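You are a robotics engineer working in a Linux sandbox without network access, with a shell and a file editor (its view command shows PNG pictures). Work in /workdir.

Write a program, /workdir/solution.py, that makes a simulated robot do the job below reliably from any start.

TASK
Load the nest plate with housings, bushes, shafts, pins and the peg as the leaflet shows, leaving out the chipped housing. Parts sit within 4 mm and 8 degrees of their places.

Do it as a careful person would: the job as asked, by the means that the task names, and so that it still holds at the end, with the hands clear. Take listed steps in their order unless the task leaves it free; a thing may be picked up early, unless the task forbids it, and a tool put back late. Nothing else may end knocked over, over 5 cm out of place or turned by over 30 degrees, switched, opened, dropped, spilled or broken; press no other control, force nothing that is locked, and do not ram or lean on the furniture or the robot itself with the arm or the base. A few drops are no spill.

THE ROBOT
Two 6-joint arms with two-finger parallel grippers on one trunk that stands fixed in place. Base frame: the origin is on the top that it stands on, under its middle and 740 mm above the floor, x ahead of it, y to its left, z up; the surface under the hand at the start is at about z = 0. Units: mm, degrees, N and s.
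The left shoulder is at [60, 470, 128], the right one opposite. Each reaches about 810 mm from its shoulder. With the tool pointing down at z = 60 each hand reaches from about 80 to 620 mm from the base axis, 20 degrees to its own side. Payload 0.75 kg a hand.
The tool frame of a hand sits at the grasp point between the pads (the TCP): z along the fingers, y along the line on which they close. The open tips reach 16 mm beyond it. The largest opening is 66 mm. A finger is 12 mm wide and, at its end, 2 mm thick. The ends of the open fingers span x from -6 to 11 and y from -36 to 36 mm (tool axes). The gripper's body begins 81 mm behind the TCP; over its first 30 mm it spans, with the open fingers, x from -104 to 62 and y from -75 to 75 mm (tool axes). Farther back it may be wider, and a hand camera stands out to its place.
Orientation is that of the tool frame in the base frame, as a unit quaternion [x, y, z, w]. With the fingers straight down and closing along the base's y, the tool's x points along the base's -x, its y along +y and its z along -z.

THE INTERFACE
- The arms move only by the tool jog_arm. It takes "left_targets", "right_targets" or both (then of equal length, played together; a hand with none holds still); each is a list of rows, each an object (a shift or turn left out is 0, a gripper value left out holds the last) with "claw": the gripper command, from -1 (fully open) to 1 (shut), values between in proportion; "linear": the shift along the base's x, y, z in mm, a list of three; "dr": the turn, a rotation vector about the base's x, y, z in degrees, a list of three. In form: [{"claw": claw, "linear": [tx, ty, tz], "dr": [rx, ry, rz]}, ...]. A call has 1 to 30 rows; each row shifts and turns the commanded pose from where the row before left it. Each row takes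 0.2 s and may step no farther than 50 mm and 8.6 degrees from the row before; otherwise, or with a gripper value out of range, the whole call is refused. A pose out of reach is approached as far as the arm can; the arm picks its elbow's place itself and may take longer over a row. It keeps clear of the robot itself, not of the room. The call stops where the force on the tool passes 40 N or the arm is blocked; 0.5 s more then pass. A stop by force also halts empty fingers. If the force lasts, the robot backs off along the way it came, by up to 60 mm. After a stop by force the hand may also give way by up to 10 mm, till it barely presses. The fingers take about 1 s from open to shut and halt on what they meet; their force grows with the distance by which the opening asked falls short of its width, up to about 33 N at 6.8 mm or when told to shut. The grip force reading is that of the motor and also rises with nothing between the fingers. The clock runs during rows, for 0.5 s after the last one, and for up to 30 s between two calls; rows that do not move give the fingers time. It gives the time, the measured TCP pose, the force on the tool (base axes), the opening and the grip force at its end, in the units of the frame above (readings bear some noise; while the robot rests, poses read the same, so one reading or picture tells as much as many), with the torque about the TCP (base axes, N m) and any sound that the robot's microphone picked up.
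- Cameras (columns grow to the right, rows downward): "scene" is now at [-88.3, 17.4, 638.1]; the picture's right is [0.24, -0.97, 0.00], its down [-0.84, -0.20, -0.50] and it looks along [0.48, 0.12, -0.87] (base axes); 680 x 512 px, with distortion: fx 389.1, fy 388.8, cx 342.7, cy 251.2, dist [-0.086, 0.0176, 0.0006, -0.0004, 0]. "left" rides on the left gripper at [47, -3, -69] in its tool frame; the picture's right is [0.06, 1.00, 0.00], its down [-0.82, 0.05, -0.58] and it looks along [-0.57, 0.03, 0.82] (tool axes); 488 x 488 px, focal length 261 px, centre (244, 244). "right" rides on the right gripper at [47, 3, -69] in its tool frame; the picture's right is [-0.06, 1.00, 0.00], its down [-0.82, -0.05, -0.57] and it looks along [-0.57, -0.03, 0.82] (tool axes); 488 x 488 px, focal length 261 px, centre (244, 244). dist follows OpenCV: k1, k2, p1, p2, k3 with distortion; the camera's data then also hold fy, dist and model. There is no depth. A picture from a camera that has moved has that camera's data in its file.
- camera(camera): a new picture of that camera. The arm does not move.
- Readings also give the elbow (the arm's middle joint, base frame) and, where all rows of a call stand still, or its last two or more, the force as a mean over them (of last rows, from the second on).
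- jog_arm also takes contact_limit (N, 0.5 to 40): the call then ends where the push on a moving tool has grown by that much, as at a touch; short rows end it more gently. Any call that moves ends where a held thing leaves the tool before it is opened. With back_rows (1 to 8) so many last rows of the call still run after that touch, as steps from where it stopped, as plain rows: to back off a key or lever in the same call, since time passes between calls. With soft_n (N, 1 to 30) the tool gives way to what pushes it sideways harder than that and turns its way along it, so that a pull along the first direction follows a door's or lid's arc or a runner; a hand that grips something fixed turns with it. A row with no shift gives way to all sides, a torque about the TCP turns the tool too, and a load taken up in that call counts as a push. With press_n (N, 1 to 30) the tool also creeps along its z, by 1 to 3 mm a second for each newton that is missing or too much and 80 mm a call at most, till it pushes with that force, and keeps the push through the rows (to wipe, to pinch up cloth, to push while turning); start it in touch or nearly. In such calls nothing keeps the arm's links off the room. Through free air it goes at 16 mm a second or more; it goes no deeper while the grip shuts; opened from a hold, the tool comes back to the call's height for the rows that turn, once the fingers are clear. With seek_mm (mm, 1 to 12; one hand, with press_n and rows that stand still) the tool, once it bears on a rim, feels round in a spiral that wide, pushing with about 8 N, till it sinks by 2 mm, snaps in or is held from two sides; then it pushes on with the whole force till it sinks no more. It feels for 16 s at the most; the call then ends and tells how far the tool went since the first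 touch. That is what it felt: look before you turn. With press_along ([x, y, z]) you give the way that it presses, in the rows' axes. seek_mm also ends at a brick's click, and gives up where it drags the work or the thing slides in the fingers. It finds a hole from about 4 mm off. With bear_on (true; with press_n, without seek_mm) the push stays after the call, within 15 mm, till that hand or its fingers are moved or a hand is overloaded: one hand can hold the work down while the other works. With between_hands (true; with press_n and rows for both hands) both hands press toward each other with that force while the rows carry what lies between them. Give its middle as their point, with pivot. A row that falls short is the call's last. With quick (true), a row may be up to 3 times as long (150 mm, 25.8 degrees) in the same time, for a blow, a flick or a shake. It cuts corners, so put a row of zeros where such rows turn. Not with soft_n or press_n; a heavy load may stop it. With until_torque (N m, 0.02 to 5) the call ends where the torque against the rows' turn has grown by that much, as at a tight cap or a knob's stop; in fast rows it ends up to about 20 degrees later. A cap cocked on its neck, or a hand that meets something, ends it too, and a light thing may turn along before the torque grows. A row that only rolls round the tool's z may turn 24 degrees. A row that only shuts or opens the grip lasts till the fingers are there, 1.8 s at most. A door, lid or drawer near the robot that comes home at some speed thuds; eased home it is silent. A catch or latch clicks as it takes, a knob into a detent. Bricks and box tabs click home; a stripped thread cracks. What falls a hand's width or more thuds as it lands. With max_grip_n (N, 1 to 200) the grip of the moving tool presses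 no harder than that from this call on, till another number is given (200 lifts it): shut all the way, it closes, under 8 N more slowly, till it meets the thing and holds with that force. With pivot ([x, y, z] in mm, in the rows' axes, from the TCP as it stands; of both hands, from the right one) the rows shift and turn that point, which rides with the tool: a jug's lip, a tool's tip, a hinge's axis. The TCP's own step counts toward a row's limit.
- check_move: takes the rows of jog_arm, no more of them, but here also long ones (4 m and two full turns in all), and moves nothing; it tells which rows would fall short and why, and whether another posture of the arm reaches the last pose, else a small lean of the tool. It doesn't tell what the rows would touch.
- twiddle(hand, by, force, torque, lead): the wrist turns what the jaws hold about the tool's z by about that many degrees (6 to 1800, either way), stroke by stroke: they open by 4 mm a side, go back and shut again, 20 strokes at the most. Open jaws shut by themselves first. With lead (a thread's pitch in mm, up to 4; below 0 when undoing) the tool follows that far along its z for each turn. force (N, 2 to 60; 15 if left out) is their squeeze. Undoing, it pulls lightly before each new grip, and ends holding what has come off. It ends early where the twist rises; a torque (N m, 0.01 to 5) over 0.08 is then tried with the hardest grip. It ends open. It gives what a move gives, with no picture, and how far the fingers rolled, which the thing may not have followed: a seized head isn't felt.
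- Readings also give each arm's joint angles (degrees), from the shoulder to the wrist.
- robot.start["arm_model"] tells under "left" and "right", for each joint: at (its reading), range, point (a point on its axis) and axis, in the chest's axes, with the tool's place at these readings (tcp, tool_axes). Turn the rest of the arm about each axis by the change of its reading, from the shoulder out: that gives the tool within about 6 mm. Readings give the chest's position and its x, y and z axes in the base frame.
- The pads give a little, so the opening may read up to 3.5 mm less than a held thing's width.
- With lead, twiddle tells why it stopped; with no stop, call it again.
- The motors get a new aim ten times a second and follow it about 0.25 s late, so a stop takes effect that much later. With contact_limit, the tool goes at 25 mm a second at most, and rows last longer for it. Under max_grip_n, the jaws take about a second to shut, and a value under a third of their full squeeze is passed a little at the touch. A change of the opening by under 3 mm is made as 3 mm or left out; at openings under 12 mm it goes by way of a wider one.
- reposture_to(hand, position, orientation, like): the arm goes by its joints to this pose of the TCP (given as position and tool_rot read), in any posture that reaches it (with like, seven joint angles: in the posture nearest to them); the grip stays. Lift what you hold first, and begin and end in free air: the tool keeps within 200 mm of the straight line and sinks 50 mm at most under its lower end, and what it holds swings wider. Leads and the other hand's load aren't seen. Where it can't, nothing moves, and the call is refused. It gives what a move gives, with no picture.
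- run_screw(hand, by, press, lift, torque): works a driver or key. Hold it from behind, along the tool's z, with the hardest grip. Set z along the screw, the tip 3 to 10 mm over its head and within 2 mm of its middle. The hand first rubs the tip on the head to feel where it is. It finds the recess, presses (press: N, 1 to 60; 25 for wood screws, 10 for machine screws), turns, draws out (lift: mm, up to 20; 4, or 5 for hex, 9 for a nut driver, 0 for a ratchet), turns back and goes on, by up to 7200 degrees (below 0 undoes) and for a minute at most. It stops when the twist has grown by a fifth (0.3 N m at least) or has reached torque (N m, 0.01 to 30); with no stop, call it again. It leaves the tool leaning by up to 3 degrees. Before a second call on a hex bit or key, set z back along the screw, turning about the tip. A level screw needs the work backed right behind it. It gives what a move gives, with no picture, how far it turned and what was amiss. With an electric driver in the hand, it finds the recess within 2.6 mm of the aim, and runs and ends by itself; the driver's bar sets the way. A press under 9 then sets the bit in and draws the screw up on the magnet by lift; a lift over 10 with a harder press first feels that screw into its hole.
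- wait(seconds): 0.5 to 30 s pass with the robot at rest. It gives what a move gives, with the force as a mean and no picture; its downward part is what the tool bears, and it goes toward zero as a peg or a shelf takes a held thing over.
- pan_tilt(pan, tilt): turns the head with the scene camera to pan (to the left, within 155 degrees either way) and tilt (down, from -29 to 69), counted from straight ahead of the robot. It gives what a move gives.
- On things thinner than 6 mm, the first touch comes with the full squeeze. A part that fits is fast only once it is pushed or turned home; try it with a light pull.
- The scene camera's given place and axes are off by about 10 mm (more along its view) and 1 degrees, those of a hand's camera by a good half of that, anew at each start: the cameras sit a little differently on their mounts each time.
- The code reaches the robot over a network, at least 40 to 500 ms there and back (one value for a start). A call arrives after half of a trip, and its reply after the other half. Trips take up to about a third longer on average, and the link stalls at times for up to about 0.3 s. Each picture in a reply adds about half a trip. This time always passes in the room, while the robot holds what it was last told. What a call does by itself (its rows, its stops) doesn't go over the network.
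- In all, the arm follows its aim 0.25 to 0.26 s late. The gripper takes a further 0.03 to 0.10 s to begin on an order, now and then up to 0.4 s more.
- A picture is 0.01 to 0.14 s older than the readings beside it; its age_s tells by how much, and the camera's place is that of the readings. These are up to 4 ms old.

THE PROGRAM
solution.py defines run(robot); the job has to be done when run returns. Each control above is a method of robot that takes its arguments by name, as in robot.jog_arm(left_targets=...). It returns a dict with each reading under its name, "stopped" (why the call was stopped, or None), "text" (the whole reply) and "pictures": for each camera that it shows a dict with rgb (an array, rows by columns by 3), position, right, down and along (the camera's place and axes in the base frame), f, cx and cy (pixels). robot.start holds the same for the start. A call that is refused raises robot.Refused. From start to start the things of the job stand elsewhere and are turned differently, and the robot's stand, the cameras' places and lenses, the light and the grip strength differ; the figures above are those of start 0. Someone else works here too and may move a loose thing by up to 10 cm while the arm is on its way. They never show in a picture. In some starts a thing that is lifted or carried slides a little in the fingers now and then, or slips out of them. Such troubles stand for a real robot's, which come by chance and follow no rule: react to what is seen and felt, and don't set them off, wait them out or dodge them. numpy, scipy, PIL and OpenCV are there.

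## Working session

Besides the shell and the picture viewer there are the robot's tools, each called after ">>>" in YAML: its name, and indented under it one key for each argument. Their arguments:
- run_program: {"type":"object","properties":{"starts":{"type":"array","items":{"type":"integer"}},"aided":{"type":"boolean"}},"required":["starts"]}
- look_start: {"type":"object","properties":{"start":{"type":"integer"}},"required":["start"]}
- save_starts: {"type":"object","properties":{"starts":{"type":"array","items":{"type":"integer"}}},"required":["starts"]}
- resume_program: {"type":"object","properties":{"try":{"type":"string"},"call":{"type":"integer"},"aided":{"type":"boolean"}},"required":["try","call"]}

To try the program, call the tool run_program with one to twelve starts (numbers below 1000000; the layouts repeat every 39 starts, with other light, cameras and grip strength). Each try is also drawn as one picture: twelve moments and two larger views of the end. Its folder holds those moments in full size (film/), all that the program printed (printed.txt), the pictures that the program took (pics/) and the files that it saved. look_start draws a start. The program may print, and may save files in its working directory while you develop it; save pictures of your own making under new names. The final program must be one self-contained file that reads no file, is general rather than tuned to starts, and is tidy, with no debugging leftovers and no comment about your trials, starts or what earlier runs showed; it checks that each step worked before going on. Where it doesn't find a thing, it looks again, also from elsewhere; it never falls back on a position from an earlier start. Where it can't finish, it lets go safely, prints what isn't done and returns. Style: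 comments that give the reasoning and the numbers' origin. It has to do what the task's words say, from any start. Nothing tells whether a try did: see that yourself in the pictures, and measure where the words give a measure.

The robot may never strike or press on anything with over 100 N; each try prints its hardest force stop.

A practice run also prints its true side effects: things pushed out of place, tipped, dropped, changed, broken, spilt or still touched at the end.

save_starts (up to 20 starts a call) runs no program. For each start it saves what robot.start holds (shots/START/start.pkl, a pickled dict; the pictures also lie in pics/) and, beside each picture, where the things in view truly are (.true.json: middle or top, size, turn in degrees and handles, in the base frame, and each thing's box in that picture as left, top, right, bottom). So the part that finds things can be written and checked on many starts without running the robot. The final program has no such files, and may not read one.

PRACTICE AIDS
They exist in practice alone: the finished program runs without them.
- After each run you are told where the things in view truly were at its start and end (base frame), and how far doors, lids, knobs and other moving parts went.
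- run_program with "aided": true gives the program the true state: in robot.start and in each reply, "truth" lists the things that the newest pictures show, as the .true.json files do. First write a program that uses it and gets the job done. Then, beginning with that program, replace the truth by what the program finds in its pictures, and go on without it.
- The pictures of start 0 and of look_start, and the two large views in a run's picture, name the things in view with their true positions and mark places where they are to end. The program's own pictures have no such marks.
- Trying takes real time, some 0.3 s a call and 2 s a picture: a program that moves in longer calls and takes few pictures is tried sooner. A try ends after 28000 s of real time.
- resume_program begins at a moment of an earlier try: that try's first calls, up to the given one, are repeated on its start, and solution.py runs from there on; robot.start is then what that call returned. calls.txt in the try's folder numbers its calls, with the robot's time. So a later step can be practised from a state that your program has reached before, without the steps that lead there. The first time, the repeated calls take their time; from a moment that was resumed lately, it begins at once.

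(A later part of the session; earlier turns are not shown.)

```bash
cd /workdir && cat src/65_finding.py
```

```text
# ---------------------------------------------------------------- finding parts

SURE = 0.52  # real parts rate above this, stains and shadows below
FALLEN = 9.0  # a part that leans less is righted by the closing fingers


def share_of(view, tint, pixels):
    seen = view.shows(pixels)
    return (sample(view.tint(tint), pixels) * seen).sum() / max(seen.sum(), 1)


def visible(view, bodies):
    """The share of the bodies' corners that the picture shows."""
    return view.shows(view.project(np.vstack(bodies))).mean()


def slopes_of(image, blur):
    return blur * np.stack([gaussian_filter(image, blur, order) for order in ((0, 1), (1, 0))], -1)


def alignment(view, slopes, shape, frame, shifts=np.zeros(3), count=60):
    """How much more a picture changes across a part's outline than along it: 0 for grain, up to 1.

    It is worked out for each of an array of small shifts of the part.
    """
    points, normals, _ = shape.edges(view, frame)
    thin = slice(None, None, 1 + len(points) // count)
    pixels, normals = view.project(shifts[..., None, :] + placed(frame, points[thin])), normals[thin]
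    seen = view.shows(pixels)
    columns, rows = np.moveaxis((pixels * seen[..., None]).round().astype(int), -1, 0)
    slope = slopes[rows, columns]
    lead = abs((slope * normals).sum(-1)) - abs((slope * normals[:, ::-1] * [1, -1]).sum(-1))
    return (np.clip(lead / 2, -1, 1) * seen).sum(-1) / np.maximum(seen.sum(-1), 0.8 * len(normals))


def seeds(view, kind, tint, rests, xs, ys):
    """Poses on a grid where the picture looks like a part in one of those rest poses, the likeliest first."""
    spots = grid(xs, ys, [0]).reshape(len(xs), len(ys), 3)
    scores = np.zeros((len(rests), len(xs), len(ys)))
    if tint:
        pixels = view.project(spots + placed(rests[0], kind.height / 2 * UP))
        # A bore shows the bench, and would push the peak off the middle.
        patches = binary_fill_holes((sample(view.tint(tint), pixels) > 0.5) & view.shows(pixels))
        scores[0], least = gaussian_filter(1.0 * patches, max(kind.width, kind.height / 2) / 3 / (xs[1] - xs[0])), 0.2
    else:
        # Bare steel is as grey as the bench; only its outline tells. That changes little within a tile.
        distance = np.linalg.norm(spots.mean((0, 1)) - view.eye)
        slopes, least = slopes_of(view.rgb.mean(2), np.clip(1.5 * view.focal[0] / distance, 1, 2.5)), 0.28
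        for i, j in itertools.product(range(0, len(xs), 16), range(0, len(ys), 16)):
            tile = spots[i:i + 16, j:j + 16]
            if view.shows(view.project(tile)).any():
                middle = tile.mean((0, 1))
                scores[:, i:i + 16, j:j + 16] = [
                    alignment(view, slopes, kind.shape, shifted(rest, middle), tile - middle) for rest in rests]
    score = scores.max(0)
    peaks = np.argwhere((score == maximum_filter(score, 9)) & (score > least))
    return [shifted(rests[scores[:, i, j].argmax()], spots[i, j]) for i, j in sorted(peaks, key=lambda at: -score[tuple(at)])]


def rating(view, kind, shape, found):
    """How surely a fit shows that kind of part, from 0 to 1."""
    if found.count < 12:
        return 0.0
    points, normals, _ = shape.edges(view, found.frame)
    outline = view.project(placed(found.frame, points))
    inner = np.vstack([(body - body.mean(0)) * 0.75 + body.mean(0) for body in shape.bodies_at(found.frame)])
    if kind.tint:
        coloured = share_of(view, kind.tint, view.project(inner)) - share_of(view, kind.tint, outline + 3 * normals) / 2
        return found.support * ramp(coloured, 0.15, 0.45) * ramp(visible(view, [inner]), 0.25, 0.6)
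    # Steel is grey all over, and stands on the bench, not in front of the lighter floor.
    _, saturation, value = sample(view.hsv, view.project(inner)).T
    steel = np.mean((saturation < 0.3) & (value > 0.17))
    around = np.percentile(sample(view.hsv, outline + 4 * normals)[:, 2], 40)
    return (alignment(view, slopes_of(view.rgb.mean(2), 1.0), shape, found.frame, count=500)
            * ramp(steel, 0.6, 0.9) * ramp(around, 0.7, 0.6))


def measure(view, kind, shape, guess, yaws=(0,)):
    """Fit a part that rests near a guess, turned by one of the yaws; returns its pose and rating."""
    scale = view.focal[0] / np.linalg.norm(guess[:3, 3] - view.eye)
    reaches = np.maximum(np.array([7, 4, 2.5, 1.5, 1]) * scale, [4, 3, 2.5, 2, 2])
    spread = [8, 8, 0.3, 0.05, 0.05, 15 if kind.period or lean_of(guess) > FALLEN else 0.01]
    found = best_fit([view], shape, [guess @ standing(0, 0, 0, yaw) for yaw in yaws], spread, reaches,
                     pose(kind.height / 2 * UP, guess[:3, :3].T))
    return found.frame, rating(view, kind, shape, found)


def centred(kind, middle, rotation):
    return pose(middle, rotation) @ pose(-kind.height / 2 * UP)


def upside_down(kind, frame):
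    return frame @ pose(kind.height * UP, about_y(180))


def attitudes(kind):
    """Rotations of a part, close enough together for a fit to get from the nearest to the true one."""
    if kind in REVERSIBLE:
        leans = [(0, 1), (20, 8), (40, 12), (58, 20), (74, 24), (90, 24)]
    else:
        leans = [(0, 1), (30, 8), (70, 12), (95, 12), (120, 12), (150, 8), (180, 1)]
    return [about_z(toward) @ about_y(lean) @ about_z(yaw) for lean, count in leans
            for toward in np.arange(count) * 360 / count for yaw in range(0, kind.period or 1, 30 if count == 1 else 90)]


def locate(views, kind, spot, floor):
    """A part in any pose within 170 mm of a spot, as pictures from several sides agree on it, with its rating.

    floor gives the height of what lies under a point. Each picture suggests rays; along these all
    attitudes are tried in all pictures, the best are fitted, and the winner's neighbourhood is tried again.
    """
    shape, (xs, ys) = kind.shape, (np.arange(-170, 170, 3.0) + middle for middle in spot[:2])
    slopes = [slopes_of(20 * view.tint(shape.tint) if shape.tint else view.rgb.mean(2), 2.0) for view in views]

    def sunk(frame):
        return floor(placed(frame, kind.height / 2 * UP)) - np.vstack(shape.bodies_at(frame))[:, 2].min()

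    def filled(view, frame):
        """Clutter has outlines too, but not the part's colour within them."""
        core = np.vstack([circle(kind.width / 5, height, 6) for height in np.linspace(0.15, 0.85, 5) * kind.height])
        return 1.0 if shape.tint else share_of(view, kind.tint or "steel", view.project(placed(frame, core)))

    def starts_among(middles):
        shifts = middles - middles.mean(0)
        for rotation in attitudes(kind):
            frame = centred(kind, middles.mean(0), rotation)
            scores = sum(alignment(view, slope, shape, frame, shifts, 30) for view, slope in zip(views, slopes))
            scores *= shifts[:, 2] > sunk(frame) - 7
            yield scores.max(), shifted(frame, shifts[scores.argmax()])

    def fitted(starts):
        for _, start in sorted(starts, key=lambda pair: -pair[0])[:16]:
            found = fit(views, shape, start, [5, 5, 5, 15, 15, 25 if kind.period else 0.01], (8, 6, 4, 2.5, 2),
                        pose(kind.height / 2 * UP))
            weights = np.array([visible(view, shape.bodies_at(found.frame)) for view in views])
            ratings = [rating(view, kind, shape, found) * ramp(filled(view, found.frame), 0.1, 0.5) for view in views]
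            sureness = weights @ ratings / max(weights.sum(), 1.2) * ramp(found.support, 0.4, 0.65)
            yield found.frame, sureness * (sunk(found.frame) < 5)

    rests = [centred(kind, (floor(spot) + kind.width / 2 + 4) * UP, about_z(yaw) @ about_y(90))
             for yaw in range(0, 180, 15)] + [pose(floor(spot) * UP)]
    starts, near, wide = [], np.arange(-6, 7, 3), np.arange(-12, 13, 3)
    for view, tint in itertools.product(views, {kind.tint, shape.tint}):
        likely = [seed for seed in seeds(view, kind, tint, rests, xs, ys) if tint or filled(view, seed) > 0.55]
        for seed in likely[:2 if tint else 4]:
            pixel = view.project(placed(seed, kind.height / 2 * UP))
            ray = np.array([view.on_level(pixel, height) for height in np.arange(8, 66, 4)])
            starts += starts_among((ray + grid(near, near, [0])).reshape(-1, 3))
    best = max(fitted(starts), key=lambda pair: pair[1], default=(pose(), 0.0))
    if best[1] > 0:
        again = fitted(starts_among(placed(best[0], kind.height / 2 * UP) + grid(wide, wide, wide)))
        best = max(best, *again, key=lambda pair: pair[1])
    # Views from above leave the height in doubt: what seems within 6 mm of the floor rests on it.
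    gap = sunk(best[0])
    return shifted(best[0], gap * (abs(gap) < 6) * UP), best[1]


def flange_corners(view, frame):
    """For each corner of a green housing: is it there? None where the boss or something else hides it.

    The chip takes all beyond 25 mm from the middle, so the points lie 30 to 32 mm out, round the screw hole.
    """
    view = view.without([placed(frame, GREEN.shape.bodies[1])])
    patch = np.array([[26.5, 16.5, 4.7], [25.8, 18.5, 4.7], [24.5, 20.2, 4.7], [22.5, 21.3, 4.7], [24, 19, 4.7]])
    corners = []
    for signs in ([1, 1, 1], [1, -1, 1], [-1, -1, 1], [-1, 1, 1]):
        pixels = view.project(placed(frame, patch * signs))
        share = share_of(view, "green", pixels)
        corners.append(None if view.shows(pixels).sum() < 3 or 0.3 < share < 0.55 else share > 0.5)
    return corners


class Thing:
    """A part with its pose, how sure and from how far it was seen, and the seat that it fills, if any."""

    def __init__(self, kind, frame, rating, distance):
        self.kind, self.frame, self.rating, self.distance = kind, frame, rating, distance
        self.seat, self.setbacks = None, 0
        self.astray = False  # True if it does not simply stand on the bench or in the rack
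        self.seen_round = False  # True if its pose was found in pictures from several sides
        self.whole = None if kind is GREEN else True  # None: not yet inspected

    @property
    def middle(self):
        return placed(self.frame, self.kind.height / 2 * UP)

    @property
    def bodies(self):
        return self.kind.shape.bodies_at(self.frame)

    @property
    def obstacles(self):
        if self.kind in (RACK, STAND):
            return [Obstacle(self.frame, self.kind.shape.bodies[0][:, :2].max(0), 0, self.kind.height)]
        return [Obstacle(standing(*body.mean(0)[:2]), (0, 0),
                         np.linalg.norm((body - body.mean(0))[:, :2], axis=1).max(), body[:, 2].max())
                for body in self.bodies]


class Bench:
    """What is known of the bench: plate, leaflet, pegboard and loose things."""

    def __init__(self, plate, leaflet, wall):
        self.plate, self.leaflet, self.wall, self.things = plate, leaflet, wall, []
        self.mirages = []  # what seemed to be there from afar, and was not from close by

    @property
    def plate_obstacle(self):
        return Obstacle(self.plate @ pose(Plate.CORNERS.mean(0)), np.ptp(Plate.CORNERS[:, :2], axis=0) / 2, 0, 0)

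    @property
    def fixtures(self):
        sheet = Obstacle(self.leaflet @ LEAFLET_LEAN @ standing(LEAFLET[0] / 2, 0), LEAFLET / 2, 10, 10)
        return ROBOT + [self.wall, sheet, self.plate_obstacle]

    def obstacles(self, *excepted):
        return self.fixtures + [obstacle for thing in self.things if thing not in excepted
                                for obstacle in thing.obstacles]

    def loose(self, kind):
        return [thing for thing in self.things if thing.kind is kind and not thing.seat]

    def in_nest(self, nest):
        return [thing for thing in self.things if nest and thing.seat == nest]

    def floor(self, spot):
        return (Plate.TOP - Plate.DEPTH) * (clearance(spot[None] * [1, 1, 0], [self.plate_obstacle]) == 0)

    def resting(self, kind, frame):
        """A part's pose lowered or raised onto what lies under it, and the shape that shows of it there."""
        spot = frame[None, :3, 3] * [1, 1, 0]
        if kind is SHAFT and any(clearance(spot, rack.obstacles) == 0 for rack in self.loose(RACK)):
            # The rack's holes are 15 mm deep.
            return shifted(frame, (5 - frame[2, 3]) * UP), kind.shape.above(15)
        return shifted(frame, -frame[2, 3] * UP), kind.shape

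    def masked(self, view, kind):
        """The view without what could be mistaken for that kind of part."""
        bodies = [placed(self.leaflet @ LEAFLET_LEAN, grid([-6, 303], [-216, 216], [0]))]
        if kind.tint in ("dark", None):
            bodies += ROBOT_BODIES
        if kind.tint == "dark":
            bodies.append(placed(self.plate, np.vstack([Plate.CORNERS, Plate.CORNERS - Plate.TOP * UP])))
        for thing in self.things:
            alike = thing.kind.tint == kind.tint or (kind.tint in ("dark", None) and thing.kind.tint)
            if thing.seat or thing.astray or (thing.kind is not kind and alike and (thing.kind is not RACK or kind is BUSH)):
                bodies += [] if (kind, thing.kind) == (RACK, BUSH) else thing.bodies
        return view.without(bodies, 1)

    def scan(self, view, middle, reach):
        """Bring the loose things within reach of a spot up to date with a picture."""
        xs, ys = (np.arange(-half, half, 3.0) + centre for centre, half in zip(middle, np.broadcast_to(reach, 2)))
        for kind in (RACK, GREEN, BLUE, BUSH, PEG, SHAFT, STAND, PIN):
            clean, confirmed = self.masked(view, kind), []
            for thing in self.loose(kind):
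                if (abs(thing.frame[:2, 3] - middle[:2]) < reach).all() and not thing.astray:
                    start, shape = self.resting(kind, thing.frame)
                    frame, sureness = measure(clean, kind, shape, start)
                    self.enter(clean, kind, frame, sureness, confirmed)
                    close = np.linalg.norm(frame[:3, 3] - view.eye) < max(thing.distance - 100, 300)
                    if sureness < 0.35 and close and visible(clean, thing.bodies) > 0.9:
                        thing.rating = 0.0
                        self.mirages.append(thing)
            holes = [pose(hole) for rack in self.loose(RACK) for hole in placed(rack.frame, RACK_HOLES)
                     if kind is SHAFT and (abs(hole[:2] - middle[:2]) < reach).all()]
            for seed in holes + seeds(clean, kind, kind.tint, [pose()], xs, ys)[:30]:
                start, shape = self.resting(kind, seed)
                fresh = all(apart(start, thing.frame) > kind.width / 2 + 8 for thing in confirmed)
                in_reach = min(apart(start, pose(shoulder)) for shoulder in SHOULDERS.values()) < 760
                if fresh and in_reach and clearance(start[None, :3, 3] + UP, self.fixtures) > 8:
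                    yaws = range(0, 180, 30) if kind.period else (0,)
                    self.enter(clean, kind, *measure(clean, kind, shape, start, yaws), confirmed)
            # Where more turn up than there are, those seen worst and from afar are the false ones.
            ranked = sorted((thing for thing in self.things if thing.kind is kind),
                            key=lambda thing: (not thing.seat, not thing.astray, thing.distance / 2500 - thing.rating))
            self.things = [thing for thing in self.things if thing.rating > 0 and thing not in ranked[kind.count:]]

    def find_astray(self, views, kind, spot):
        """The likeliest part of that kind near a spot that is not yet known, in whatever pose."""
        known = [body for thing in self.things for body in thing.bodies
                 if thing.kind is kind or (kind, thing.kind) == (BUSH, RACK)]
        known += [placed(self.leaflet @ LEAFLET_LEAN, grid([6, 303], [-216, 216], [0]))]
        known += [] if kind.shape.tint else ROBOT_BODIES
        frame, sureness = locate([view.without(known, 1) for view in views], kind, spot, self.floor)
        thing = Thing(kind, frame, sureness, np.linalg.norm(frame[:3, 3] - views[0].eye))
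        thing.astray, thing.seen_round = lean_of(frame) > 5 or frame[2, 3] > 3, True
        if not thing.astray:
            thing.frame = standing(*thing.middle[:2], 0, yaw_of(frame))
        return thing

    def enter(self, view, kind, frame, rating, confirmed):
        """Add a measured part, or update the known one at that place unless that was seen much better."""
        distance = np.linalg.norm(frame[:3, 3] - view.eye)
        refuted = any(other.kind is kind and apart(other.frame, frame) < 20 for other in self.mirages)
        if rating < SURE or (refuted and distance > 300):
            return
        # Two parts cannot be that close together, so they are one, and its best sighting stays.
        same = [thing for thing in self.loose(kind) if apart(thing.frame, frame) < max(25, 0.8 * kind.width)]
        thing = min(same, key=lambda other: (not other.astray, other.distance), default=Thing(kind, frame, rating, distance))
        self.things = [other for other in self.things if other not in same] + [thing]
        if distance < thing.distance + 80 and rating > thing.rating - 0.3 * (thing not in confirmed) and not thing.astray:
            thing.frame, thing.rating, thing.distance = frame, rating, distance
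        confirmed.append(thing)
```

```bash
cd /workdir && cat src/70_planning.py src/50_room.py src/60_calibration.py
```

```text
# ---------------------------------------------------------------- planning

# The leaflet's steps in their order: which kind of part, into what, and in which nests.
GREEN_NESTS, BLUE_NESTS = ("A1", "A3", "B2"), ("A2", "B1", "B3")
STEPS = {GREEN: (None, GREEN_NESTS), BLUE: (None, BLUE_NESTS), BUSH: (GREEN, GREEN_NESTS),
         SHAFT: (BUSH, GREEN_NESTS), PIN: (BLUE, BLUE_NESTS), PEG: (None, ("READY",))}
# Above the plate's top: where a seated part's foot is, and the mouth of the hole that it stands in.
# Housings, shafts and pins stand on the pockets' floor; bushes and peg hang by flange and head.
LEVELS = {GREEN: (-1.8, 0.0), BLUE: (-1.8, 0.0), BUSH: (3.8, 18.2), SHAFT: (-1.8, 25.8), PIN: (-1.8, 21.2),
          PEG: (2.0, 16.0)}

PAD = np.array([4.3, 0.0, 8.0])  # the middle of the pads' ends, in the tool frame
SPINS = np.arange(0, 360, 15)
# Tilting the fingers outward adds up to 100 mm of reach. The last three only serve to get round an
# obstacle on the bench; with them the camera would not see both a held part and its seat.
TILTS = (0, 15, 30, 45, -15, -30)

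# Where a part is to go: a nest (None for a spot on the bench), its pose there, the height of the
# hole's mouth, and the part that has the hole.
Seat = collections.namedtuple("Seat", "nest frame mouth host")
# The tool's poses where it takes a part and where it lets go, and what lies between the fingers.
Plan = collections.namedtuple("Plan", "cost arm pick place width")
NO_PLAN = Plan(np.inf, None, None, None, None)


def seat_on(plate, kind, nest, host):
    spot = placed(plate, Plate.NESTS.get(nest, Plate.SOCKET)) if host is None else host.frame[:3, 3]
    top = plate[2, 3] if host is None else host.frame[2, 3] - LEVELS[host.kind][0]
    foot, mouth = LEVELS[kind]
    return Seat(nest, standing(*spot[:2], top + foot, yaw_of(plate) + 90), top + mouth, host)


def seat_in(bench, kind, nest):
    hosts = [thing for thing in bench.in_nest(nest) if thing.kind is STEPS[kind][0]]
    return seat_on(bench.plate, kind, nest, hosts[0] if hosts else None)


def open_seats(bench, kind):
    """The seats that are ready for a part of that kind and still lack it."""
    host, nests = STEPS[kind]
    seats = [seat_in(bench, kind, nest) for nest in nests if all(thing.kind is not kind for thing in bench.in_nest(nest))]
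    return [seat for seat in seats if seat.host or not host]


def seated_shape(kind):
    foot, mouth = LEVELS[kind]
    return BUSH_TOP if kind is BUSH else kind.shape.above(mouth - foot)


def sits_in(seat, kind, frame):
    """Is a part at this pose home? The limits lie between a seat's play and the task's 4 mm and 8 degrees."""
    miss = placed(frame, kind.height / 2 * UP) - placed(seat.frame, kind.height / 2 * UP)
    turn = wrapped(yaw_of(frame) - yaw_of(seat.frame), kind.period) if kind.period else 0
    return np.hypot(*miss[:2]) < 3.5 and -5 < miss[2] < 2.5 and lean_of(frame) < 4 and abs(turn) < 5


def seen_in(bench, views, kind, seat):
    """The pose of a part of that kind if the pictures show it home in a seat, else None.

    The outline is held level and at the seat's height, so that a part caught on a rim does not match it.
    """
    shape = seated_shape(kind)
    middle = np.vstack(shape.bodies_at(seat.frame)).mean(0)
    others = [thing for thing in bench.things if (thing.seat, thing.kind) != (seat.nest, kind)]
    views = [view.without([body for thing in others for body in thing.bodies
                           if np.linalg.norm(thing.middle - view.eye) < np.linalg.norm(middle - view.eye)])
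             for view in views]
    spread = [1.5, 1.5, 0.3, 0.2, 0.2, 3] if kind.period else [1.5, 1.5, 0.6, 0.6, 0.6, 0.01]
    frame, sureness, _ = fit(views, shape, seat.frame, spread, (5, 3, 2, 2), pose(kind.height / 2 * UP))
    shares = np.array([visible(view, shape.bodies_at(frame)) for view in views])
    if shares.sum() < 0.35 * max(len(views), 1):
        return None
    if not shape.tint:
        # An empty seat's own edges support up to half of an outline that has no colour to go by.
        alignments = [alignment(view, slopes_of(view.rgb.mean(2), 1.0), shape, frame, count=500) for view in views]
        sureness = (sureness + shares @ alignments / shares.sum()) / 2
    if kind is BUSH:
        sureness *= max(share_of(view, "brass", view.project(placed(frame, circle(13.5, 22)))) for view in views) > 0.2
    trace("  seen", kind.name, seat.nest, step_between(seat.frame, frame), sureness, shares)  #D
    return frame if sureness > 0.57 and sits_in(seat, kind, frame) else None


def opening_for(width):
    """7 mm on either side leave room for the arm's errors, and keep the fingers off the neighbours."""
    return min(width + 14, OPEN)


def grasp(kind, frame, spin, tilt):
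    """The tool's pose on a part. Tilted tips reach a little lower, so they take hold higher."""
    return hand_pose(placed(frame, kind.grip * UP) + abs(tilt) / 20 * UP, yaw_of(frame) + spin, tilt) @ pose(-PAD)


def above(tool, lowest):
    """The pose raised until a point now at the height lowest clears everything."""
    return shifted(tool, max(0.0, OVER_ALL - lowest) * UP)


def stance(arm, tool, lowest, points, obstacles, least=3.0):
    """The cost of a pose that the hand comes straight down to, with at least that much room round its points."""
    top = above(tool, lowest)
    cost, points = max(strain(arm, tool), strain(arm, top)), placed(tool, points)
    if cost == np.inf or points[:, 2].min() < 1.5:
        return np.inf
    room = clearance(np.vstack([points + rise * UP for rise in np.linspace(0, top[2, 3] - tool[2, 3], 3)]), obstacles)
    # Glare, a blind spot or a snag may be why a try failed, so the next one comes from another side.
    cost += 2 * sum(apart(tool, other) < 40 and abs(wrapped(heading_of(tool) - heading_of(other))) < 25
                    for other in arm.shunned)
    return cost + (max(0, 18 - room) / 5) ** 2 if room > least else np.inf


def stances(arm, kind, frame, obstacles):
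    """For each tilt and spin, the cost of holding a part that stands at this pose."""
    if apart(frame, pose(arm.shoulder)) > 760:
        return np.full((len(TILTS), len(SPINS)), np.inf)
    points = gripper_points(opening_for(kind.width))
    return np.array([[stance(arm, grasp(kind, frame, spin, tilt), frame[2, 3], points, obstacles) + (tilt / 18) ** 2
                      for spin in SPINS] for tilt in TILTS])


def best_pair(arm, kind, start, picks, goal, places, period):
    """The cheapest grasp that suits both ends. A round part may be set down with any spin."""
    matching = (SPINS[:, None] - SPINS) % (period or 1) == 0
    costs = np.where(matching, picks[:, :, None] + places[:, None, :], np.inf)
    i, j, k = np.unravel_index(costs.argmin(), costs.shape)
    return Plan(costs[i, j, k], arm, grasp(kind, start, SPINS[j], TILTS[i]), grasp(kind, goal, SPINS[k], TILTS[i]),
                kind.width)


def seat_stances(bench, arm, kind, seat, movers):
    costs = stances(arm, kind, seat.frame, bench.obstacles(*movers, *bench.in_nest(seat.nest)))
    if seat.nest:
        costs[3:] = np.inf
    return costs


def plan_move(bench, arm, thing, seat):
    picks = stances(arm, thing.kind, thing.frame, bench.obstacles(thing))
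    places = seat_stances(bench, arm, thing.kind, seat, [thing])
    return best_pair(arm, thing.kind, thing.frame, picks, seat.frame, places, seat.nest and thing.kind.period)


def free_spots(bench, thing, middle):
    """Seats on the bare bench round a spot, the nearest and roomiest first."""
    obstacles = bench.obstacles(thing)
    spots = grid(np.arange(-200, 201, 20), np.arange(-200, 201, 20), [0]) + np.r_[middle[:2], 0]
    spots = spots[(abs(spots[:, :2] - [330, 0]) < [270, 480]).all(1)]
    rooms = np.array([clearance(spot[None], obstacles) for spot in spots])
    order = np.argsort(np.linalg.norm(spots[:, :2] - middle[:2], axis=1) - 4 * np.minimum(rooms, 70))
    return [Seat(None, pose(spots[i]), 0.0, None) for i in order if rooms[i] > thing.kind.width / 2 + 25][:10]


def next_move(bench, arms, things, seats):
    """Share the parts out among the seats; returns the easiest move of that as (arm, part, seat), or None.

    Where no one grasp suits both ends, the part is put on the bench, to be taken anew by the same or the other arm.
    """
    kind, costs, ways = things[0].kind, np.full((len(things), len(seats)), 1e6), {}
    picks = {(arm, i): stances(arm, kind, thing.frame, bench.obstacles(thing))
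             for arm in arms for i, thing in enumerate(things)}
    places = {(arm, j): seat_stances(bench, arm, kind, seat, things) for arm in arms for j, seat in enumerate(seats)}
    for (giver, i), (taker, j) in itertools.product(picks, places):
        direct = best_pair(giver, kind, pose(), picks[giver, i], pose(), places[taker, j], kind.period).cost
        relayed = picks[giver, i].min() + places[taker, j].min() + 12
        for cost, second in ((direct if giver is taker else np.inf, None), (relayed, taker)):
            if cost + 2 * things[i].setbacks < costs[i, j]:
                costs[i, j], ways[i, j] = cost + 2 * things[i].setbacks, (giver, second)
    for i, j in sorted(zip(*linear_sum_assignment(costs)), key=costs.__getitem__):
        if (i, j) not in ways:
            break
        giver, taker = ways[i, j]
        if taker is None:
            return giver, things[i], seats[j]
        options = []
        for spot in free_spots(bench, things[i], (190, 0) if taker is not giver else (330, giver.shoulder[1] / 2)):
            stand_in = Thing(kind, spot.frame, 1.0, 0.0)
            cost = plan_move(bench, giver, things[i], spot).cost + plan_move(bench, taker, stand_in, seats[j]).cost
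            options.append((cost, spot))
        cost, spot = min(options, key=lambda option: option[0], default=(np.inf, None))
        if cost < np.inf:
            return giver, things[i], spot
    return None


def plan_aside(bench, arm, thing, held, width, tilt):
    """The easiest pose at that tilt in which a held part rests on a free spot of the bench."""
    obstacles, points, plans = bench.obstacles(thing), gripper_points(opening_for(width)), [NO_PLAN]
    # Both this arm and the regrasp that follows have it easiest about 400 mm from the shoulder.
    for spot in free_spots(bench, thing, arm.shoulder + 400 * about_z(polar(arm, pose(thing.middle))[1])[:, 0]):
        for heading in SPINS:
            tool = hand_pose((0, 0, 0), heading, tilt)
            body = np.vstack(thing.kind.shape.bodies_at(tool @ held))
            tool = shifted(tool, spot.frame[:3, 3] - np.r_[body[:, :2].mean(0), body[:, 2].min()])
            # A part that is laid down with its top toward the shoulder would be hard to stand up from there.
            inward = (tool @ held)[:2, 2] @ (arm.shoulder - tool[:3, 3])[:2] > 0.3 * apart(tool, pose(arm.shoulder))
            plans.append(Plan(stance(arm, tool, 0, points, obstacles) + 8 * inward, arm, None, tool, width))
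    return min(plans, key=lambda plan: plan.cost)


def handles(thing, goal):
    """Where level fingers can take a fallen part to bring it to the lean goal.

    Yields the part's pose, the hand's heading, the grip's height on the part, the width there,
    and the part's lean toward that heading.
    """
    kind, frame, slack = thing.kind, thing.frame, np.sin(np.radians(FALLEN))
    if kind.period and lean_of(frame) > 45:
        # The flange would bar the way to the boss, so it is taken itself, across either pair of its sides.
        length, width, thickness = np.ptp(FLANGE, axis=0)
        ways = [(frame, bearing(frame[:3, axis]) + turn, thickness / 2, across)
                for axis, across in enumerate((length, width)) for turn in (90, -90) if abs(frame[2, axis]) < slack]
    else:
        ends, grips = [frame], [kind.grip]
        if kind in REVERSIBLE:
            ends, grips = [frame, upside_down(kind, frame)], [kind.grip, kind.height - 10]
        ways = [(end, bearing(end[:3, 2]) + spin, grip, kind.width) for end in ends for grip in grips for spin in SPINS
                if abs(np.linalg.norm(end[:2, 2]) * np.sin(np.radians(spin))) < slack]
    for end, heading, grip, width in ways:
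        yield end, heading, grip, width, bearing([end[2, 2], end[:3, 2] @ about_z(heading)[:, 0]])
    if goal == 90 and abs(lean_of(frame) - 90) < 25 and not kind.period and kind.height < OPEN - 6:
        # What has rolled up against something can still be taken away by its two ends.
        for turn in (90, -90):
            yield frame, bearing(frame[:3, 2]) + turn, kind.height / 2, kind.height, 90


def plan_righting(bench, arms, thing):
    """How to stand a fallen part up on the bench or, if no grasp allows that, to lay it where one will.

    The hand tips by the change of the part's lean between taking it and setting it down; beyond
    -40 and 50 degrees its cameras would touch the bench. A housing let go at 30 degrees falls upright.
    """
    obstacles = bench.obstacles(thing)
    for goal in [0, 30][:1 + bool(thing.kind.period)] + [90, lean_of(thing.frame)]:
        picks = []
        for arm, handle, end_tilt in itertools.product(arms, handles(thing, goal), range(-40, 51, 10)):
            frame, heading, grip, width, lean = handle
            points = gripper_points(opening_for(width))
            for tilt in {end_tilt - wrapped(lean - side * goal) for side in (1, -1)}:
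                # The tips reach 7 to 9 mm below the pads; they must still get past the part's middle.
                for rise in (0, 2, 4, 5.5, 8) if -46 < tilt < 56 else ():
                    tool = hand_pose(placed(frame, grip * UP) + rise * UP, heading, tilt) @ pose(-PAD)
                    cost = (stance(arm, tool, 0, points, obstacles, 1.5) + (tilt ** 2 + end_tilt ** 2) / 900
                            + rise ** 2 / 5 + abs(grip - thing.kind.grip) / 6)
                    picks += [(cost, arm, tool, frame, width, end_tilt)] * int(cost < np.inf)
        for _, arm, tool, frame, width, end_tilt in sorted(picks, key=lambda pick: pick[0]):
            plan = plan_aside(bench, arm, thing, inverse(tool) @ frame, width, end_tilt)
            if plan.cost < np.inf:
                thing.frame = frame
                return plan._replace(pick=tool)
    return NO_PLAN


def plan_shove(bench, arms, thing):
    """How shut fingers can push a lying part by its end, along what it has rolled up against and a little off it."""
    obstacles, points, body, plans = bench.obstacles(thing), gripper_points(0), np.vstack(thing.bodies), [NO_PLAN]
    level = max(body[:, 2].min(), bench.floor(thing.middle))
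    for end, veer in itertools.product((thing.frame, upside_down(thing.kind, thing.frame)), (-10, 0, 10)):
        # Tilted by 25 degrees with the tips leading, the fingers meet the end 5 mm up, after 5 mm of the way.
        way = standing(*end[:2, 3], level + 14, bearing(end[:3, 2]) + veer)
        shift = 70 * way[:3, 0]
        rooms = np.array([clearance(body + share * shift + UP, obstacles) for share in (0.5, 1, 2)])
        for arm, aside, (turn, tilt) in itertools.product(arms, (-3, -1.5, 0, 1.5, 3), ((0, 25), (180, -25))):
            start = hand_pose(placed(way, [-13, aside, 0]), yaw_of(way) + turn, tilt) @ pose(-PAD)
            cost = np.mean([stance(arm, shifted(start, share * shift), 0, points, obstacles, 0) for share in (0, 0.5, 1)])
            if rooms[:2].all():
                plans.append(Plan(cost + sum(ramp(rooms, 30, 0)) * 4 + (aside / 2) ** 2, arm, start, shifted(start, shift), 0))
    return min(plans, key=lambda plan: plan.cost)
# ---------------------------------------------------------------- keeping clear

# Solid from its top down, over a rectangle of these half sides that is widened by the radius.
Obstacle = collections.namedtuple("Obstacle", "frame half radius top")

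# The head's pole with its foot, and each arm's base plate and turret.
ROBOT = [Obstacle(pose(), (0, 0), 30, 700), Obstacle(pose(), (0, 0), 54, 90)] + [
    Obstacle(standing(*shoulder[:2]), (0, 0), radius, top)
    for shoulder in SHOULDERS.values() for radius, top in ((108, 10), (75, 220))]
ROBOT_BODIES = [placed(part.frame, barrel(part.radius + 5, 0, min(part.top, 500))) for part in ROBOT]
# Behind the fingers: their rail, the hand camera, the camera block opposite, and the wrist.
GRIPPER = np.vstack([grid([-30, -10, 10, 30], np.linspace(-75, 75, 8), [-81, -111]),
                     grid([43, 62], [-15, 0, 15], [-75, -97]),
                     grid([-108, -90, -74, -58], [-25, 0, 25], [-98, -125, -150]),
                     grid([-45, 0, 45], [-45, 0, 45], [-140, -175, -210, -245])])
# Nothing on the bench or the loaded plate is higher than 78 mm; the rest is for the arm's sag.
OVER_ALL = 92.0


def gripper_points(opening):
    """Points all over the gripper, in the tool frame."""
    corners = np.array(finger_bodies(opening))
    edges = np.linspace(corners[:, [0, 1, 2, 3]], corners[:, [6, 4, 7, 5]], 6).reshape(-1, 3)
    return np.vstack([edges, corners.reshape(-1, 3), GRIPPER])


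def clearance(points, obstacles):
    """The least distance of any of the points from any of the obstacles."""
    frames, halves, radii, tops = map(np.array, zip(*obstacles))
    local = (points - frames[:, None, :3, 3]) @ frames[:, :3, :3]
    aside = np.linalg.norm(np.maximum(abs(local[..., :2]) - halves[:, None], 0), axis=2) - radii[:, None]
    return np.hypot(np.maximum(aside, 0), np.maximum(local[..., 2] - tops[:, None], 0)).min()


def permitted(arm, joints):
    """Will the robot go there? As check_move shows, it keeps the gripper out of a drum as wide
    as the arm's base plate and 100 mm high, going by the joints' readings."""
    if (joints < JOINT_LOW + 3).any() or (joints > JOINT_HIGH - 3).any():
        return False
    tool, drum = forward(arm.shoulder, joints), Obstacle(standing(*arm.shoulder[:2]), (0, 0), 108, 100)
    return apart(tool, drum.frame) > 280 or clearance(placed(tool, gripper_points(55)), [drum]) > 0


def strain(arm, tool):
    """How awkward a pose is: 0 when easy, infinite near the joints' ends or with the arm almost straight."""
    joints = arm.joints_for(tool)
    inside = (joints > JOINT_LOW + [5, 5, 33, 5, 120, 12]) & (joints < JOINT_HIGH - [5, 5, 15, 5, 5, 12])
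    if not (inside.all() and permitted(arm, joints)):
        return np.inf
    return (max(0, 65 - joints[2]) / 15) ** 2 + (joints[5] / 100) ** 2 + (joints[3] / 40) ** 2


def passable(arm, tool):
    """Near a straight elbow or wrist the joints would have to race to follow the rows."""
    joints = arm.joints_for(tool)
    return joints[2] > 25 and joints[4] > 8 and abs(joints[3]) < 130 and permitted(arm, joints)


def polar(arm, tool):
    """A tool pose as radius, bearing and height about the shoulder, heading from that bearing, and tilt."""
    offset, heading = tool[:3, 3] - arm.shoulder, heading_of(tool)
    tilt = bearing([-tool[2, 2], tool[:3, 2] @ about_z(heading)[:, 0]])
    return np.array([np.hypot(*offset[:2]), bearing(offset), tool[2, 3], wrapped(heading - bearing(offset)), tilt])


def from_polar(arm, radius, angle, height, heading, tilt):
    return hand_pose(np.r_[(arm.shoulder + radius * about_z(angle)[:, 0])[:2], height], angle + heading, tilt)


def route(arm, goal, points, obstacles):
    """Poses from here to the goal, in an arc round the shoulder; drawn in, raised or untilted if need be."""
    start, end = polar(arm, arm.tool), polar(arm, goal)
    # Where it is tight at either end, the way between need be no roomier.
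    wanted = np.clip(min(clearance(placed(tool, points), obstacles) for tool in (arm.tool, goal)) - 2, 1, 25)
    ways = []
    for rise, radius, tilt in itertools.product((0, 60, 130, 200), (np.inf, 420, 300), (1, 0)):
        corners = np.array([start, start, end, end])
        corners[1:3, 0] = np.minimum(corners[1:3, 0], radius)
        corners[1:3, 2] += rise
        corners[1:3, 4] *= tilt
        poses = [from_polar(arm, *stop) for a, b in zip(corners, corners[1:]) if (a != b).any()
                 for stop in np.linspace(a, b, 31)[1:]] + [goal]
        rooms = np.array([clearance(placed(tool, points), obstacles) for tool in poses])
        # A hand that starts in touch with something has a few steps to get clear.
        room, smooth = rooms[min((rooms > 0).argmax(), 4):].min(), all(passable(arm, tool) for tool in poses)
        if room > 0:
            ways.append((smooth, room, poses))
        if smooth and room >= wanted:
            break
    if not ways:
        raise Setback(f"the {arm.side} hand has no free way")
    return [arm.tool] + max(ways, key=lambda way: way[:2])[2]


def wall_behind(view, leaflet):
    """The pegboard, as an obstacle. Its raised lower edge is the longest, strongest line behind the leaflet."""
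    # The stand's base plate is 193 mm deep, and the sheet hides the bench up to 330 mm to either side.
    depths, across = np.arange(190, 460, 4), np.r_[-560:-329:10, 330:561:10]
    best = 4.0, leaflet @ standing(193, 0)
    for yaw in range(-12, 13):
        frame = leaflet @ standing(0, 0, 0, yaw)
        pixels = view.project(placed(frame, grid(depths, across, [0]))).reshape(len(depths), -1, 2)
        steps = abs(np.diff(sample(view.rgb, pixels).mean(2), axis=0)) * view.shows(pixels[1:])
        line = np.percentile(steps, 40, axis=1)
        if line.max() > best[0]:
            # Seen from the head, that edge lies up to 35 mm behind the board's face.
            best = line.max(), frame @ standing(depths[line.argmax()] - 35, 0)
    return Obstacle(best[1] @ standing(500, 0), (500, 2000), 0, 2000)


# ---------------------------------------------------------------- calibration

# How far the joints' readings (degrees) and a hand camera's mount (mm, degrees) may be off.
ARM_SPREAD = np.array([2.5, 2.5, 2.5, 2.5, 2.5, 2.5, 6, 6, 6, 0.6, 0.6, 0.6])
# Viewpoints round the plate: swing from the line to the shoulder, distance from the plate, height.
VIEWPOINTS = [(0, 100, 240), (65, 70, 150), (0, 230, 140), (-65, 70, 150), (0, 10, 190)]

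# The pose, in a hand camera's frame, of the plate or of the hand's own fingertips, with points seen on it.
Sighting = collections.namedtuple("Sighting", "arm joints of_plate seen points")


def facing(arm, spot, swing, distance, height, obstacles):
    """A pose from which the hand camera sees a spot, moved toward or from the shoulder until it is free and in reach."""
    inward = np.r_[(arm.shoulder - spot)[:2], 0] / np.linalg.norm((arm.shoulder - spot)[:2])
    for retreat in sorted(range(480, -161, -20), key=abs):
        away = distance * about_z(swing) @ inward + retreat * inward
        # Close to the shoulder the hand has to go beyond the spot and look back under itself.
        sense = 1 if away @ inward > -0.5 * np.linalg.norm(away) else -1
        # The camera is 47 mm behind and 68 mm above the TCP; 26 degrees from the fingers' way it sees past them.
        dip = bearing([height + 68, sense * np.linalg.norm(away) + 47])
        tool = hand_pose(np.r_[(spot + away)[:2], height], bearing(-sense * away), np.clip(dip - 26, -35, 30))
        if dip > -20 and strain(arm, tool) < 4 and clearance(placed(tool, gripper_points(OPEN)), obstacles) > 35:
            return tool
    return None


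def sighting_of(arm, view, shape, found):
    if found.support < 0.75 or found.count < 50:
        return []
    points = shape.edges(view, found.frame)[0]
    points = points[view.shows(view.project(placed(found.frame, points)))]
    return [Sighting(arm, arm.joints, isinstance(shape, Plate), inverse(view.frame) @ found.frame,
                     points[::len(points) // 16])]


def sight_plate(arm, view, plate):
    """Measure the plate with a hand camera whose pose may still be several centimetres and degrees off."""
    guess, _ = best_match(view, Plate.pattern(), plate, (64, 64, 8))
    found = fit([view], Plate(), shifted(guess, Plate.TOP * UP), [15, 15, 15, 4, 4, 4], (14, 10, 7, 4, 2.5, 2))
    return sighting_of(arm, view, Plate(), found)


def sight_fingertips(arm, view):
    """The plate fixes the camera's mount to about 2 mm; the fingertips in its picture do the rest."""
    view.hidden[:] = 0
    found = fit([view], Fingertips(), arm.tool, [2, 2, 2, 0.3, 0.3, 0.3], (10, 6, 3, 2))
    return sighting_of(arm, view, Fingertips(), found)


def calibrate(arms, sightings, plate):
    """Set the arms' errors so that all sightings agree on one level plate, and return that plate's pose."""
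    def unpack(x):
        return standing(x[0], x[1], Plate.TOP, x[2]), dict(zip(arms, x[3:].reshape(-1, 12)))

    def misses(x):
        frame, errors = unpack(x)
        rows = [(x - start)[:3] / [20, 20, 3], (x[3:].reshape(-1, 12) / ARM_SPREAD).ravel()]
        for arm, joints, of_plate, seen, points in sightings:
            thing = frame if of_plate else forward(arm.shoulder, joints + errors[arm][:6])
            rays = placed(inverse(arm.camera_at(joints, errors[arm])) @ thing, points), placed(seen, points)
            # A ray is good to about 1/400 rad, the rounding of the joints' readings included.
            rows.append(400 * np.subtract(*(ray / np.linalg.norm(ray, axis=1, keepdims=True) for ray in rays)).ravel())
        return np.concatenate(rows)

    start = np.r_[plate[:2, 3], yaw_of(plate), np.ravel([arm.errors for arm in arms])]
    frame, errors = unpack(least_squares(misses, start, loss="soft_l1", f_scale=3).x)
    for arm in arms:
        arm.errors = errors[arm]
    return frame
```

```bash
cd /workdir && cat w/sm.py && python3 w/sm.py 025_start151 | head -70
```

```text
# short story of a run's troubles
import sys,re,glob
for d in sorted(glob.glob(f'/workdir/runs/{sys.argv[1]}*')):
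    print('==',d.split('/')[-1]);lo,hi=(int(sys.argv[2]),int(sys.argv[3])) if sys.argv[2:] else (None,None)
    last=None;hunts=0
    for l in open(d+'/trace.txt'):
        m=re.match(r'\[(\d+)\] +(.*)',l)
        if not m: continue
        n,t=int(m.group(1)),re.sub(r' +',' ',m.group(2)).replace('[ ','[').replace(' ]',']')
        if lo is not None:
            if lo<=n<=hi: print(n,t[:170])
            continue
        if t.startswith('found'):
            if float(t.split()[-3])<.2: hunts+=1;continue
            t=t[:t.index(' cpu')]
        if re.match(r'DROP|PRINT (Look|While)|found|righting|set down|!!|review',t):
            if hunts: print(f'  ({hunts} empty hunts)');hunts=0
            t=t.replace('PRINT Looking again: ','* ')[:130]
            if t!=last and 'injected' not in t: print(n,t)
            last=t
    if hunts: print(f'  ({hunts} empty hunts)')
== 025_start151
38 DROP stage green housing lay [182.3 151.2 10.]
41 * a green housing has gone from under the hand.
48 found [118.6 168.9 10.] lean 0.00 0.93
54 found [119.1 168.2 10.] lean 0.00 0.90
54 review 0
56 * a chipped housing stays where it is.
111 * the right hand has no free way.
165 righting green housing 0.00 left [309.6 -78.2 23.9 5. 0.] [389.5 -74.8 23.8 -0.2 0.]
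169 * a green housing has gone from under the hand.
176 found [118.7 168.5 10.] lean 0.00 0.92
183 review 3
189 * a chipped housing stays where it is.
  (16 empty hunts)
```

```bash
cd /workdir && cat w/cr.py w/recs.py; cat w/craft.py | head -70
```

```text
# crops: python3 w/cr.py RUN:CALL:x,y,z[:half] ...   (CALL may be a-b for all views in that range)
exec(open('/workdir/w/recs.py').read())
ims=[];lab=[];RR={}
for a in sys.argv[1:]:
    r,n,p,*h=a.split(':');R=RR.setdefault(r,None) or Rec(r);RR[r]=R
    lo,hi=(map(int,n.split('-')) if '-' in n else (int(n),)*2)
    for m in sorted(R.views):
        if lo<=m<=hi:
            v=R.view(m)
            im=crop(v,np.array(p.split(','),float),int(h[0]) if h else 90,320)[0] if p else cv2.resize(np.clip(v.rgb[::-1,::-1,::-1]*1.2,0,255).astype(np.uint8),(320,320),interpolation=cv2.INTER_AREA)
            ims.append(im);lab.append(f'{r[-2:]} {m}')
tile(ims,5,labels=lab)
exec(open('/workdir/w/dev.py').read())
class Rec:
    def __init__(s,name):
        s.dir=glob.glob(f'/workdir/runs/{name}*')[0]
        s.start,s.log,views=pickle.load(open(s.dir+'/rec.pkl','rb'))[:3]
        s.views={v[0]:v for v in views}
    def pic(s,n):
        p=list(s.log[n-1][2]['pictures'].values())[0]
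        return dict(p,rgb=cv2.imdecode(p['rgb'],1))
    def view(s,n):
        _,side,frame,tool,w=s.views[n][:5]
        v=View(s.pic(n),frame);v.hide([placed(tool,b) for b in finger_bodies(w)]);v.tool=tool;v.side=side;v.width=w
        return v
def crop(v,centre,half=60,size=400,raw=False):
    u=v.project(np.array(centre,float)); 
    M=np.array([[size/2/half,0,size/2-u[0]*size/2/half],[0,size/2/half,size/2-u[1]*size/2/half]])
    if v.rgb.shape[0]==v.rgb.shape[1]: M=np.array([[-1,0,size],[0,-1,size]])@np.vstack([M,[0,0,1]])
    im=cv2.warpAffine(np.clip(v.rgb[...,::-1]*1.2,0,255).astype(np.uint8),M,(size,size),flags=cv2.INTER_CUBIC)
    return im,M
def overlay(im,M,v,shape,frame,col=(0,0,255)):
    P,N,K=shape.edges(v,frame); uv=v.project(placed(frame,P)); ok=v.shows(uv)
    for u,o in zip(uv@M[:,:2].T+M[:,2],ok): cv2.circle(im,tuple(u.round().astype(int).tolist()),1,col if o else (255,255,0),-1)
    return im
KINDS={k.name:k for k in (GREEN,BLUE,BUSH,SHAFT,PIN,PEG,RACK,STAND)}
def restore(s):
    arms=[Arm(FakeRobot,side) for side in SHOULDERS]
    for a,d in zip(arms,s['arms']): vars(a).update(d)
    B=Bench(s['plate'],s['leaflet'],Obstacle(*s['wall']))
    for d in s['things']:
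        t=Thing(KINDS[d['kind']],d['frame'],1,1);vars(t).update(d,kind=t.kind);B.things.append(t)
    return arms,B
def _plan_tip(bench, arms, thing, goals):
    """How to stand a fallen part up on the bench or, if no grasp allows that, to lay it where one will.

    The hand tips by the change of the part's lean between taking it and setting it down; beyond
    -40 and 50 degrees its cameras would touch the bench. A housing let go at 30 degrees falls upright.
    """
    obstacles = bench.obstacles(thing)
    for goal in goals:
        picks = []
        for arm, handle, end_tilt in itertools.product(arms, handles(thing, goal), range(-40, 51, 10)):
            frame, heading, grip, width, lean = handle
            points = gripper_points(opening_for(width))
            for tilt in {end_tilt - wrapped(lean - side * goal) for side in (1, -1)}:
                # The tips reach 7 to 9 mm below the pads; they must still get past the part's middle.
                for rise in (0, 2, 4, 5.5, 8) if -46 < tilt < 56 else ():
                    tool = hand_pose(placed(frame, grip * UP) + rise * UP, heading, tilt) @ pose(-PAD)
                    cost = (stance(arm, tool, 0, points, obstacles, 1.5) + (tilt ** 2 + end_tilt ** 2) / 900
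                            + rise ** 2 / 5 + abs(grip - thing.kind.grip) / 6)
                    picks += [(cost, arm, tool, frame, width, end_tilt)] * int(cost < np.inf)
        for _, arm, tool, frame, width, end_tilt in sorted(picks, key=lambda pick: pick[0]):
            plan = plan_aside(bench, arm, thing, inverse(tool) @ frame, width, end_tilt)
            if plan.cost < np.inf:
                thing.frame = frame
                return plan._replace(pick=tool)
    return NO_PLAN



# dev only: stage awkward poses
_STAGES={GREEN:['lay'],BLUE:['lay','flip'],BUSH:['wall'],SHAFT:['wall'],PIN:['wall'],PEG:['wall']}
_mo=Job.move_one
def _m(self,things):
    global free_spots,plan_aside
    kind=things[0].kind;B=self.bench
    if not _STAGES[kind]: return _mo(self,things)
    stage=_STAGES[kind][0]
    ok=[t for t in things if t.whole and (lean_of(t.frame)>45)==(stage=='flip')]
    if not ok and kind is GREEN:
        t=min(things,key=lambda t:apart(t.frame,B.plate));arm=self.nearest_arm(t.middle)
        self.inspect(arm,t,self.views_of(arm,t.middle,[0],30,120)[0]);return
    _STAGES[kind].pop(0)
    keep=plan_aside
    def at_wall(bench,arm,thing,held,width,tilt):
        plans=[NO_PLAN]
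        for y in (-20,-60,20,60,-100):
            for heading in (90,-90):
                tool=hand_pose((0,0,0),heading+yaw_of(B.plate),tilt);body=np.vstack(kind.shape.bodies_at(tool@held))
                spot=placed(B.plate,[-89.7-kind.width/2-26,y,-16])
                tool=shifted(tool,spot-np.r_[body[:,:2].mean(0),body[:,2].min()])
                plans.append(Plan(stance(arm,tool,0,gripper_points(opening_for(width)),bench.obstacles(thing))+abs(y+20)/50,arm,None,tool,width))
        return min(plans,key=lambda p:p.cost)
    if stage=='wall': plan_aside=at_wall
    try: plans=[(_plan_tip(B,self.arms,t,[180 if stage=='flip' else 90]),t) for t in ok]
    finally: plan_aside=keep
    plans=[p for p in plans if p[0].arm]
    if not plans: trace('DROP stage impossible',kind.name,stage);return
    plan,t=min(plans,key=lambda p:p[0].cost);arm=plan.arm
    trace('DROP stage',kind.name,stage,t.middle)
    self.pick(t,plan);self.set_down(plan)
    if stage=='wall':
        y=placed(inverse(B.plate),t.middle)[1];h=yaw_of(B.plate)
        a,b=(hand_pose(placed(B.plate,[x,y,-16+13]),h,0)@pose(-PAD) for x in (-89.7-kind.width-26-30,-89.7-kind.width-8))
        if stance(arm,a,0,gripper_points(0),B.obstacles())<np.inf:
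            self.travel(arm,hovering(a),8);arm.set_fingers(0);arm.move(a);arm.move(b,2,free=False);arm.move(a,5);arm.move(hovering(a))
        else: trace('DROP no push')
Job.move_one=_m
```

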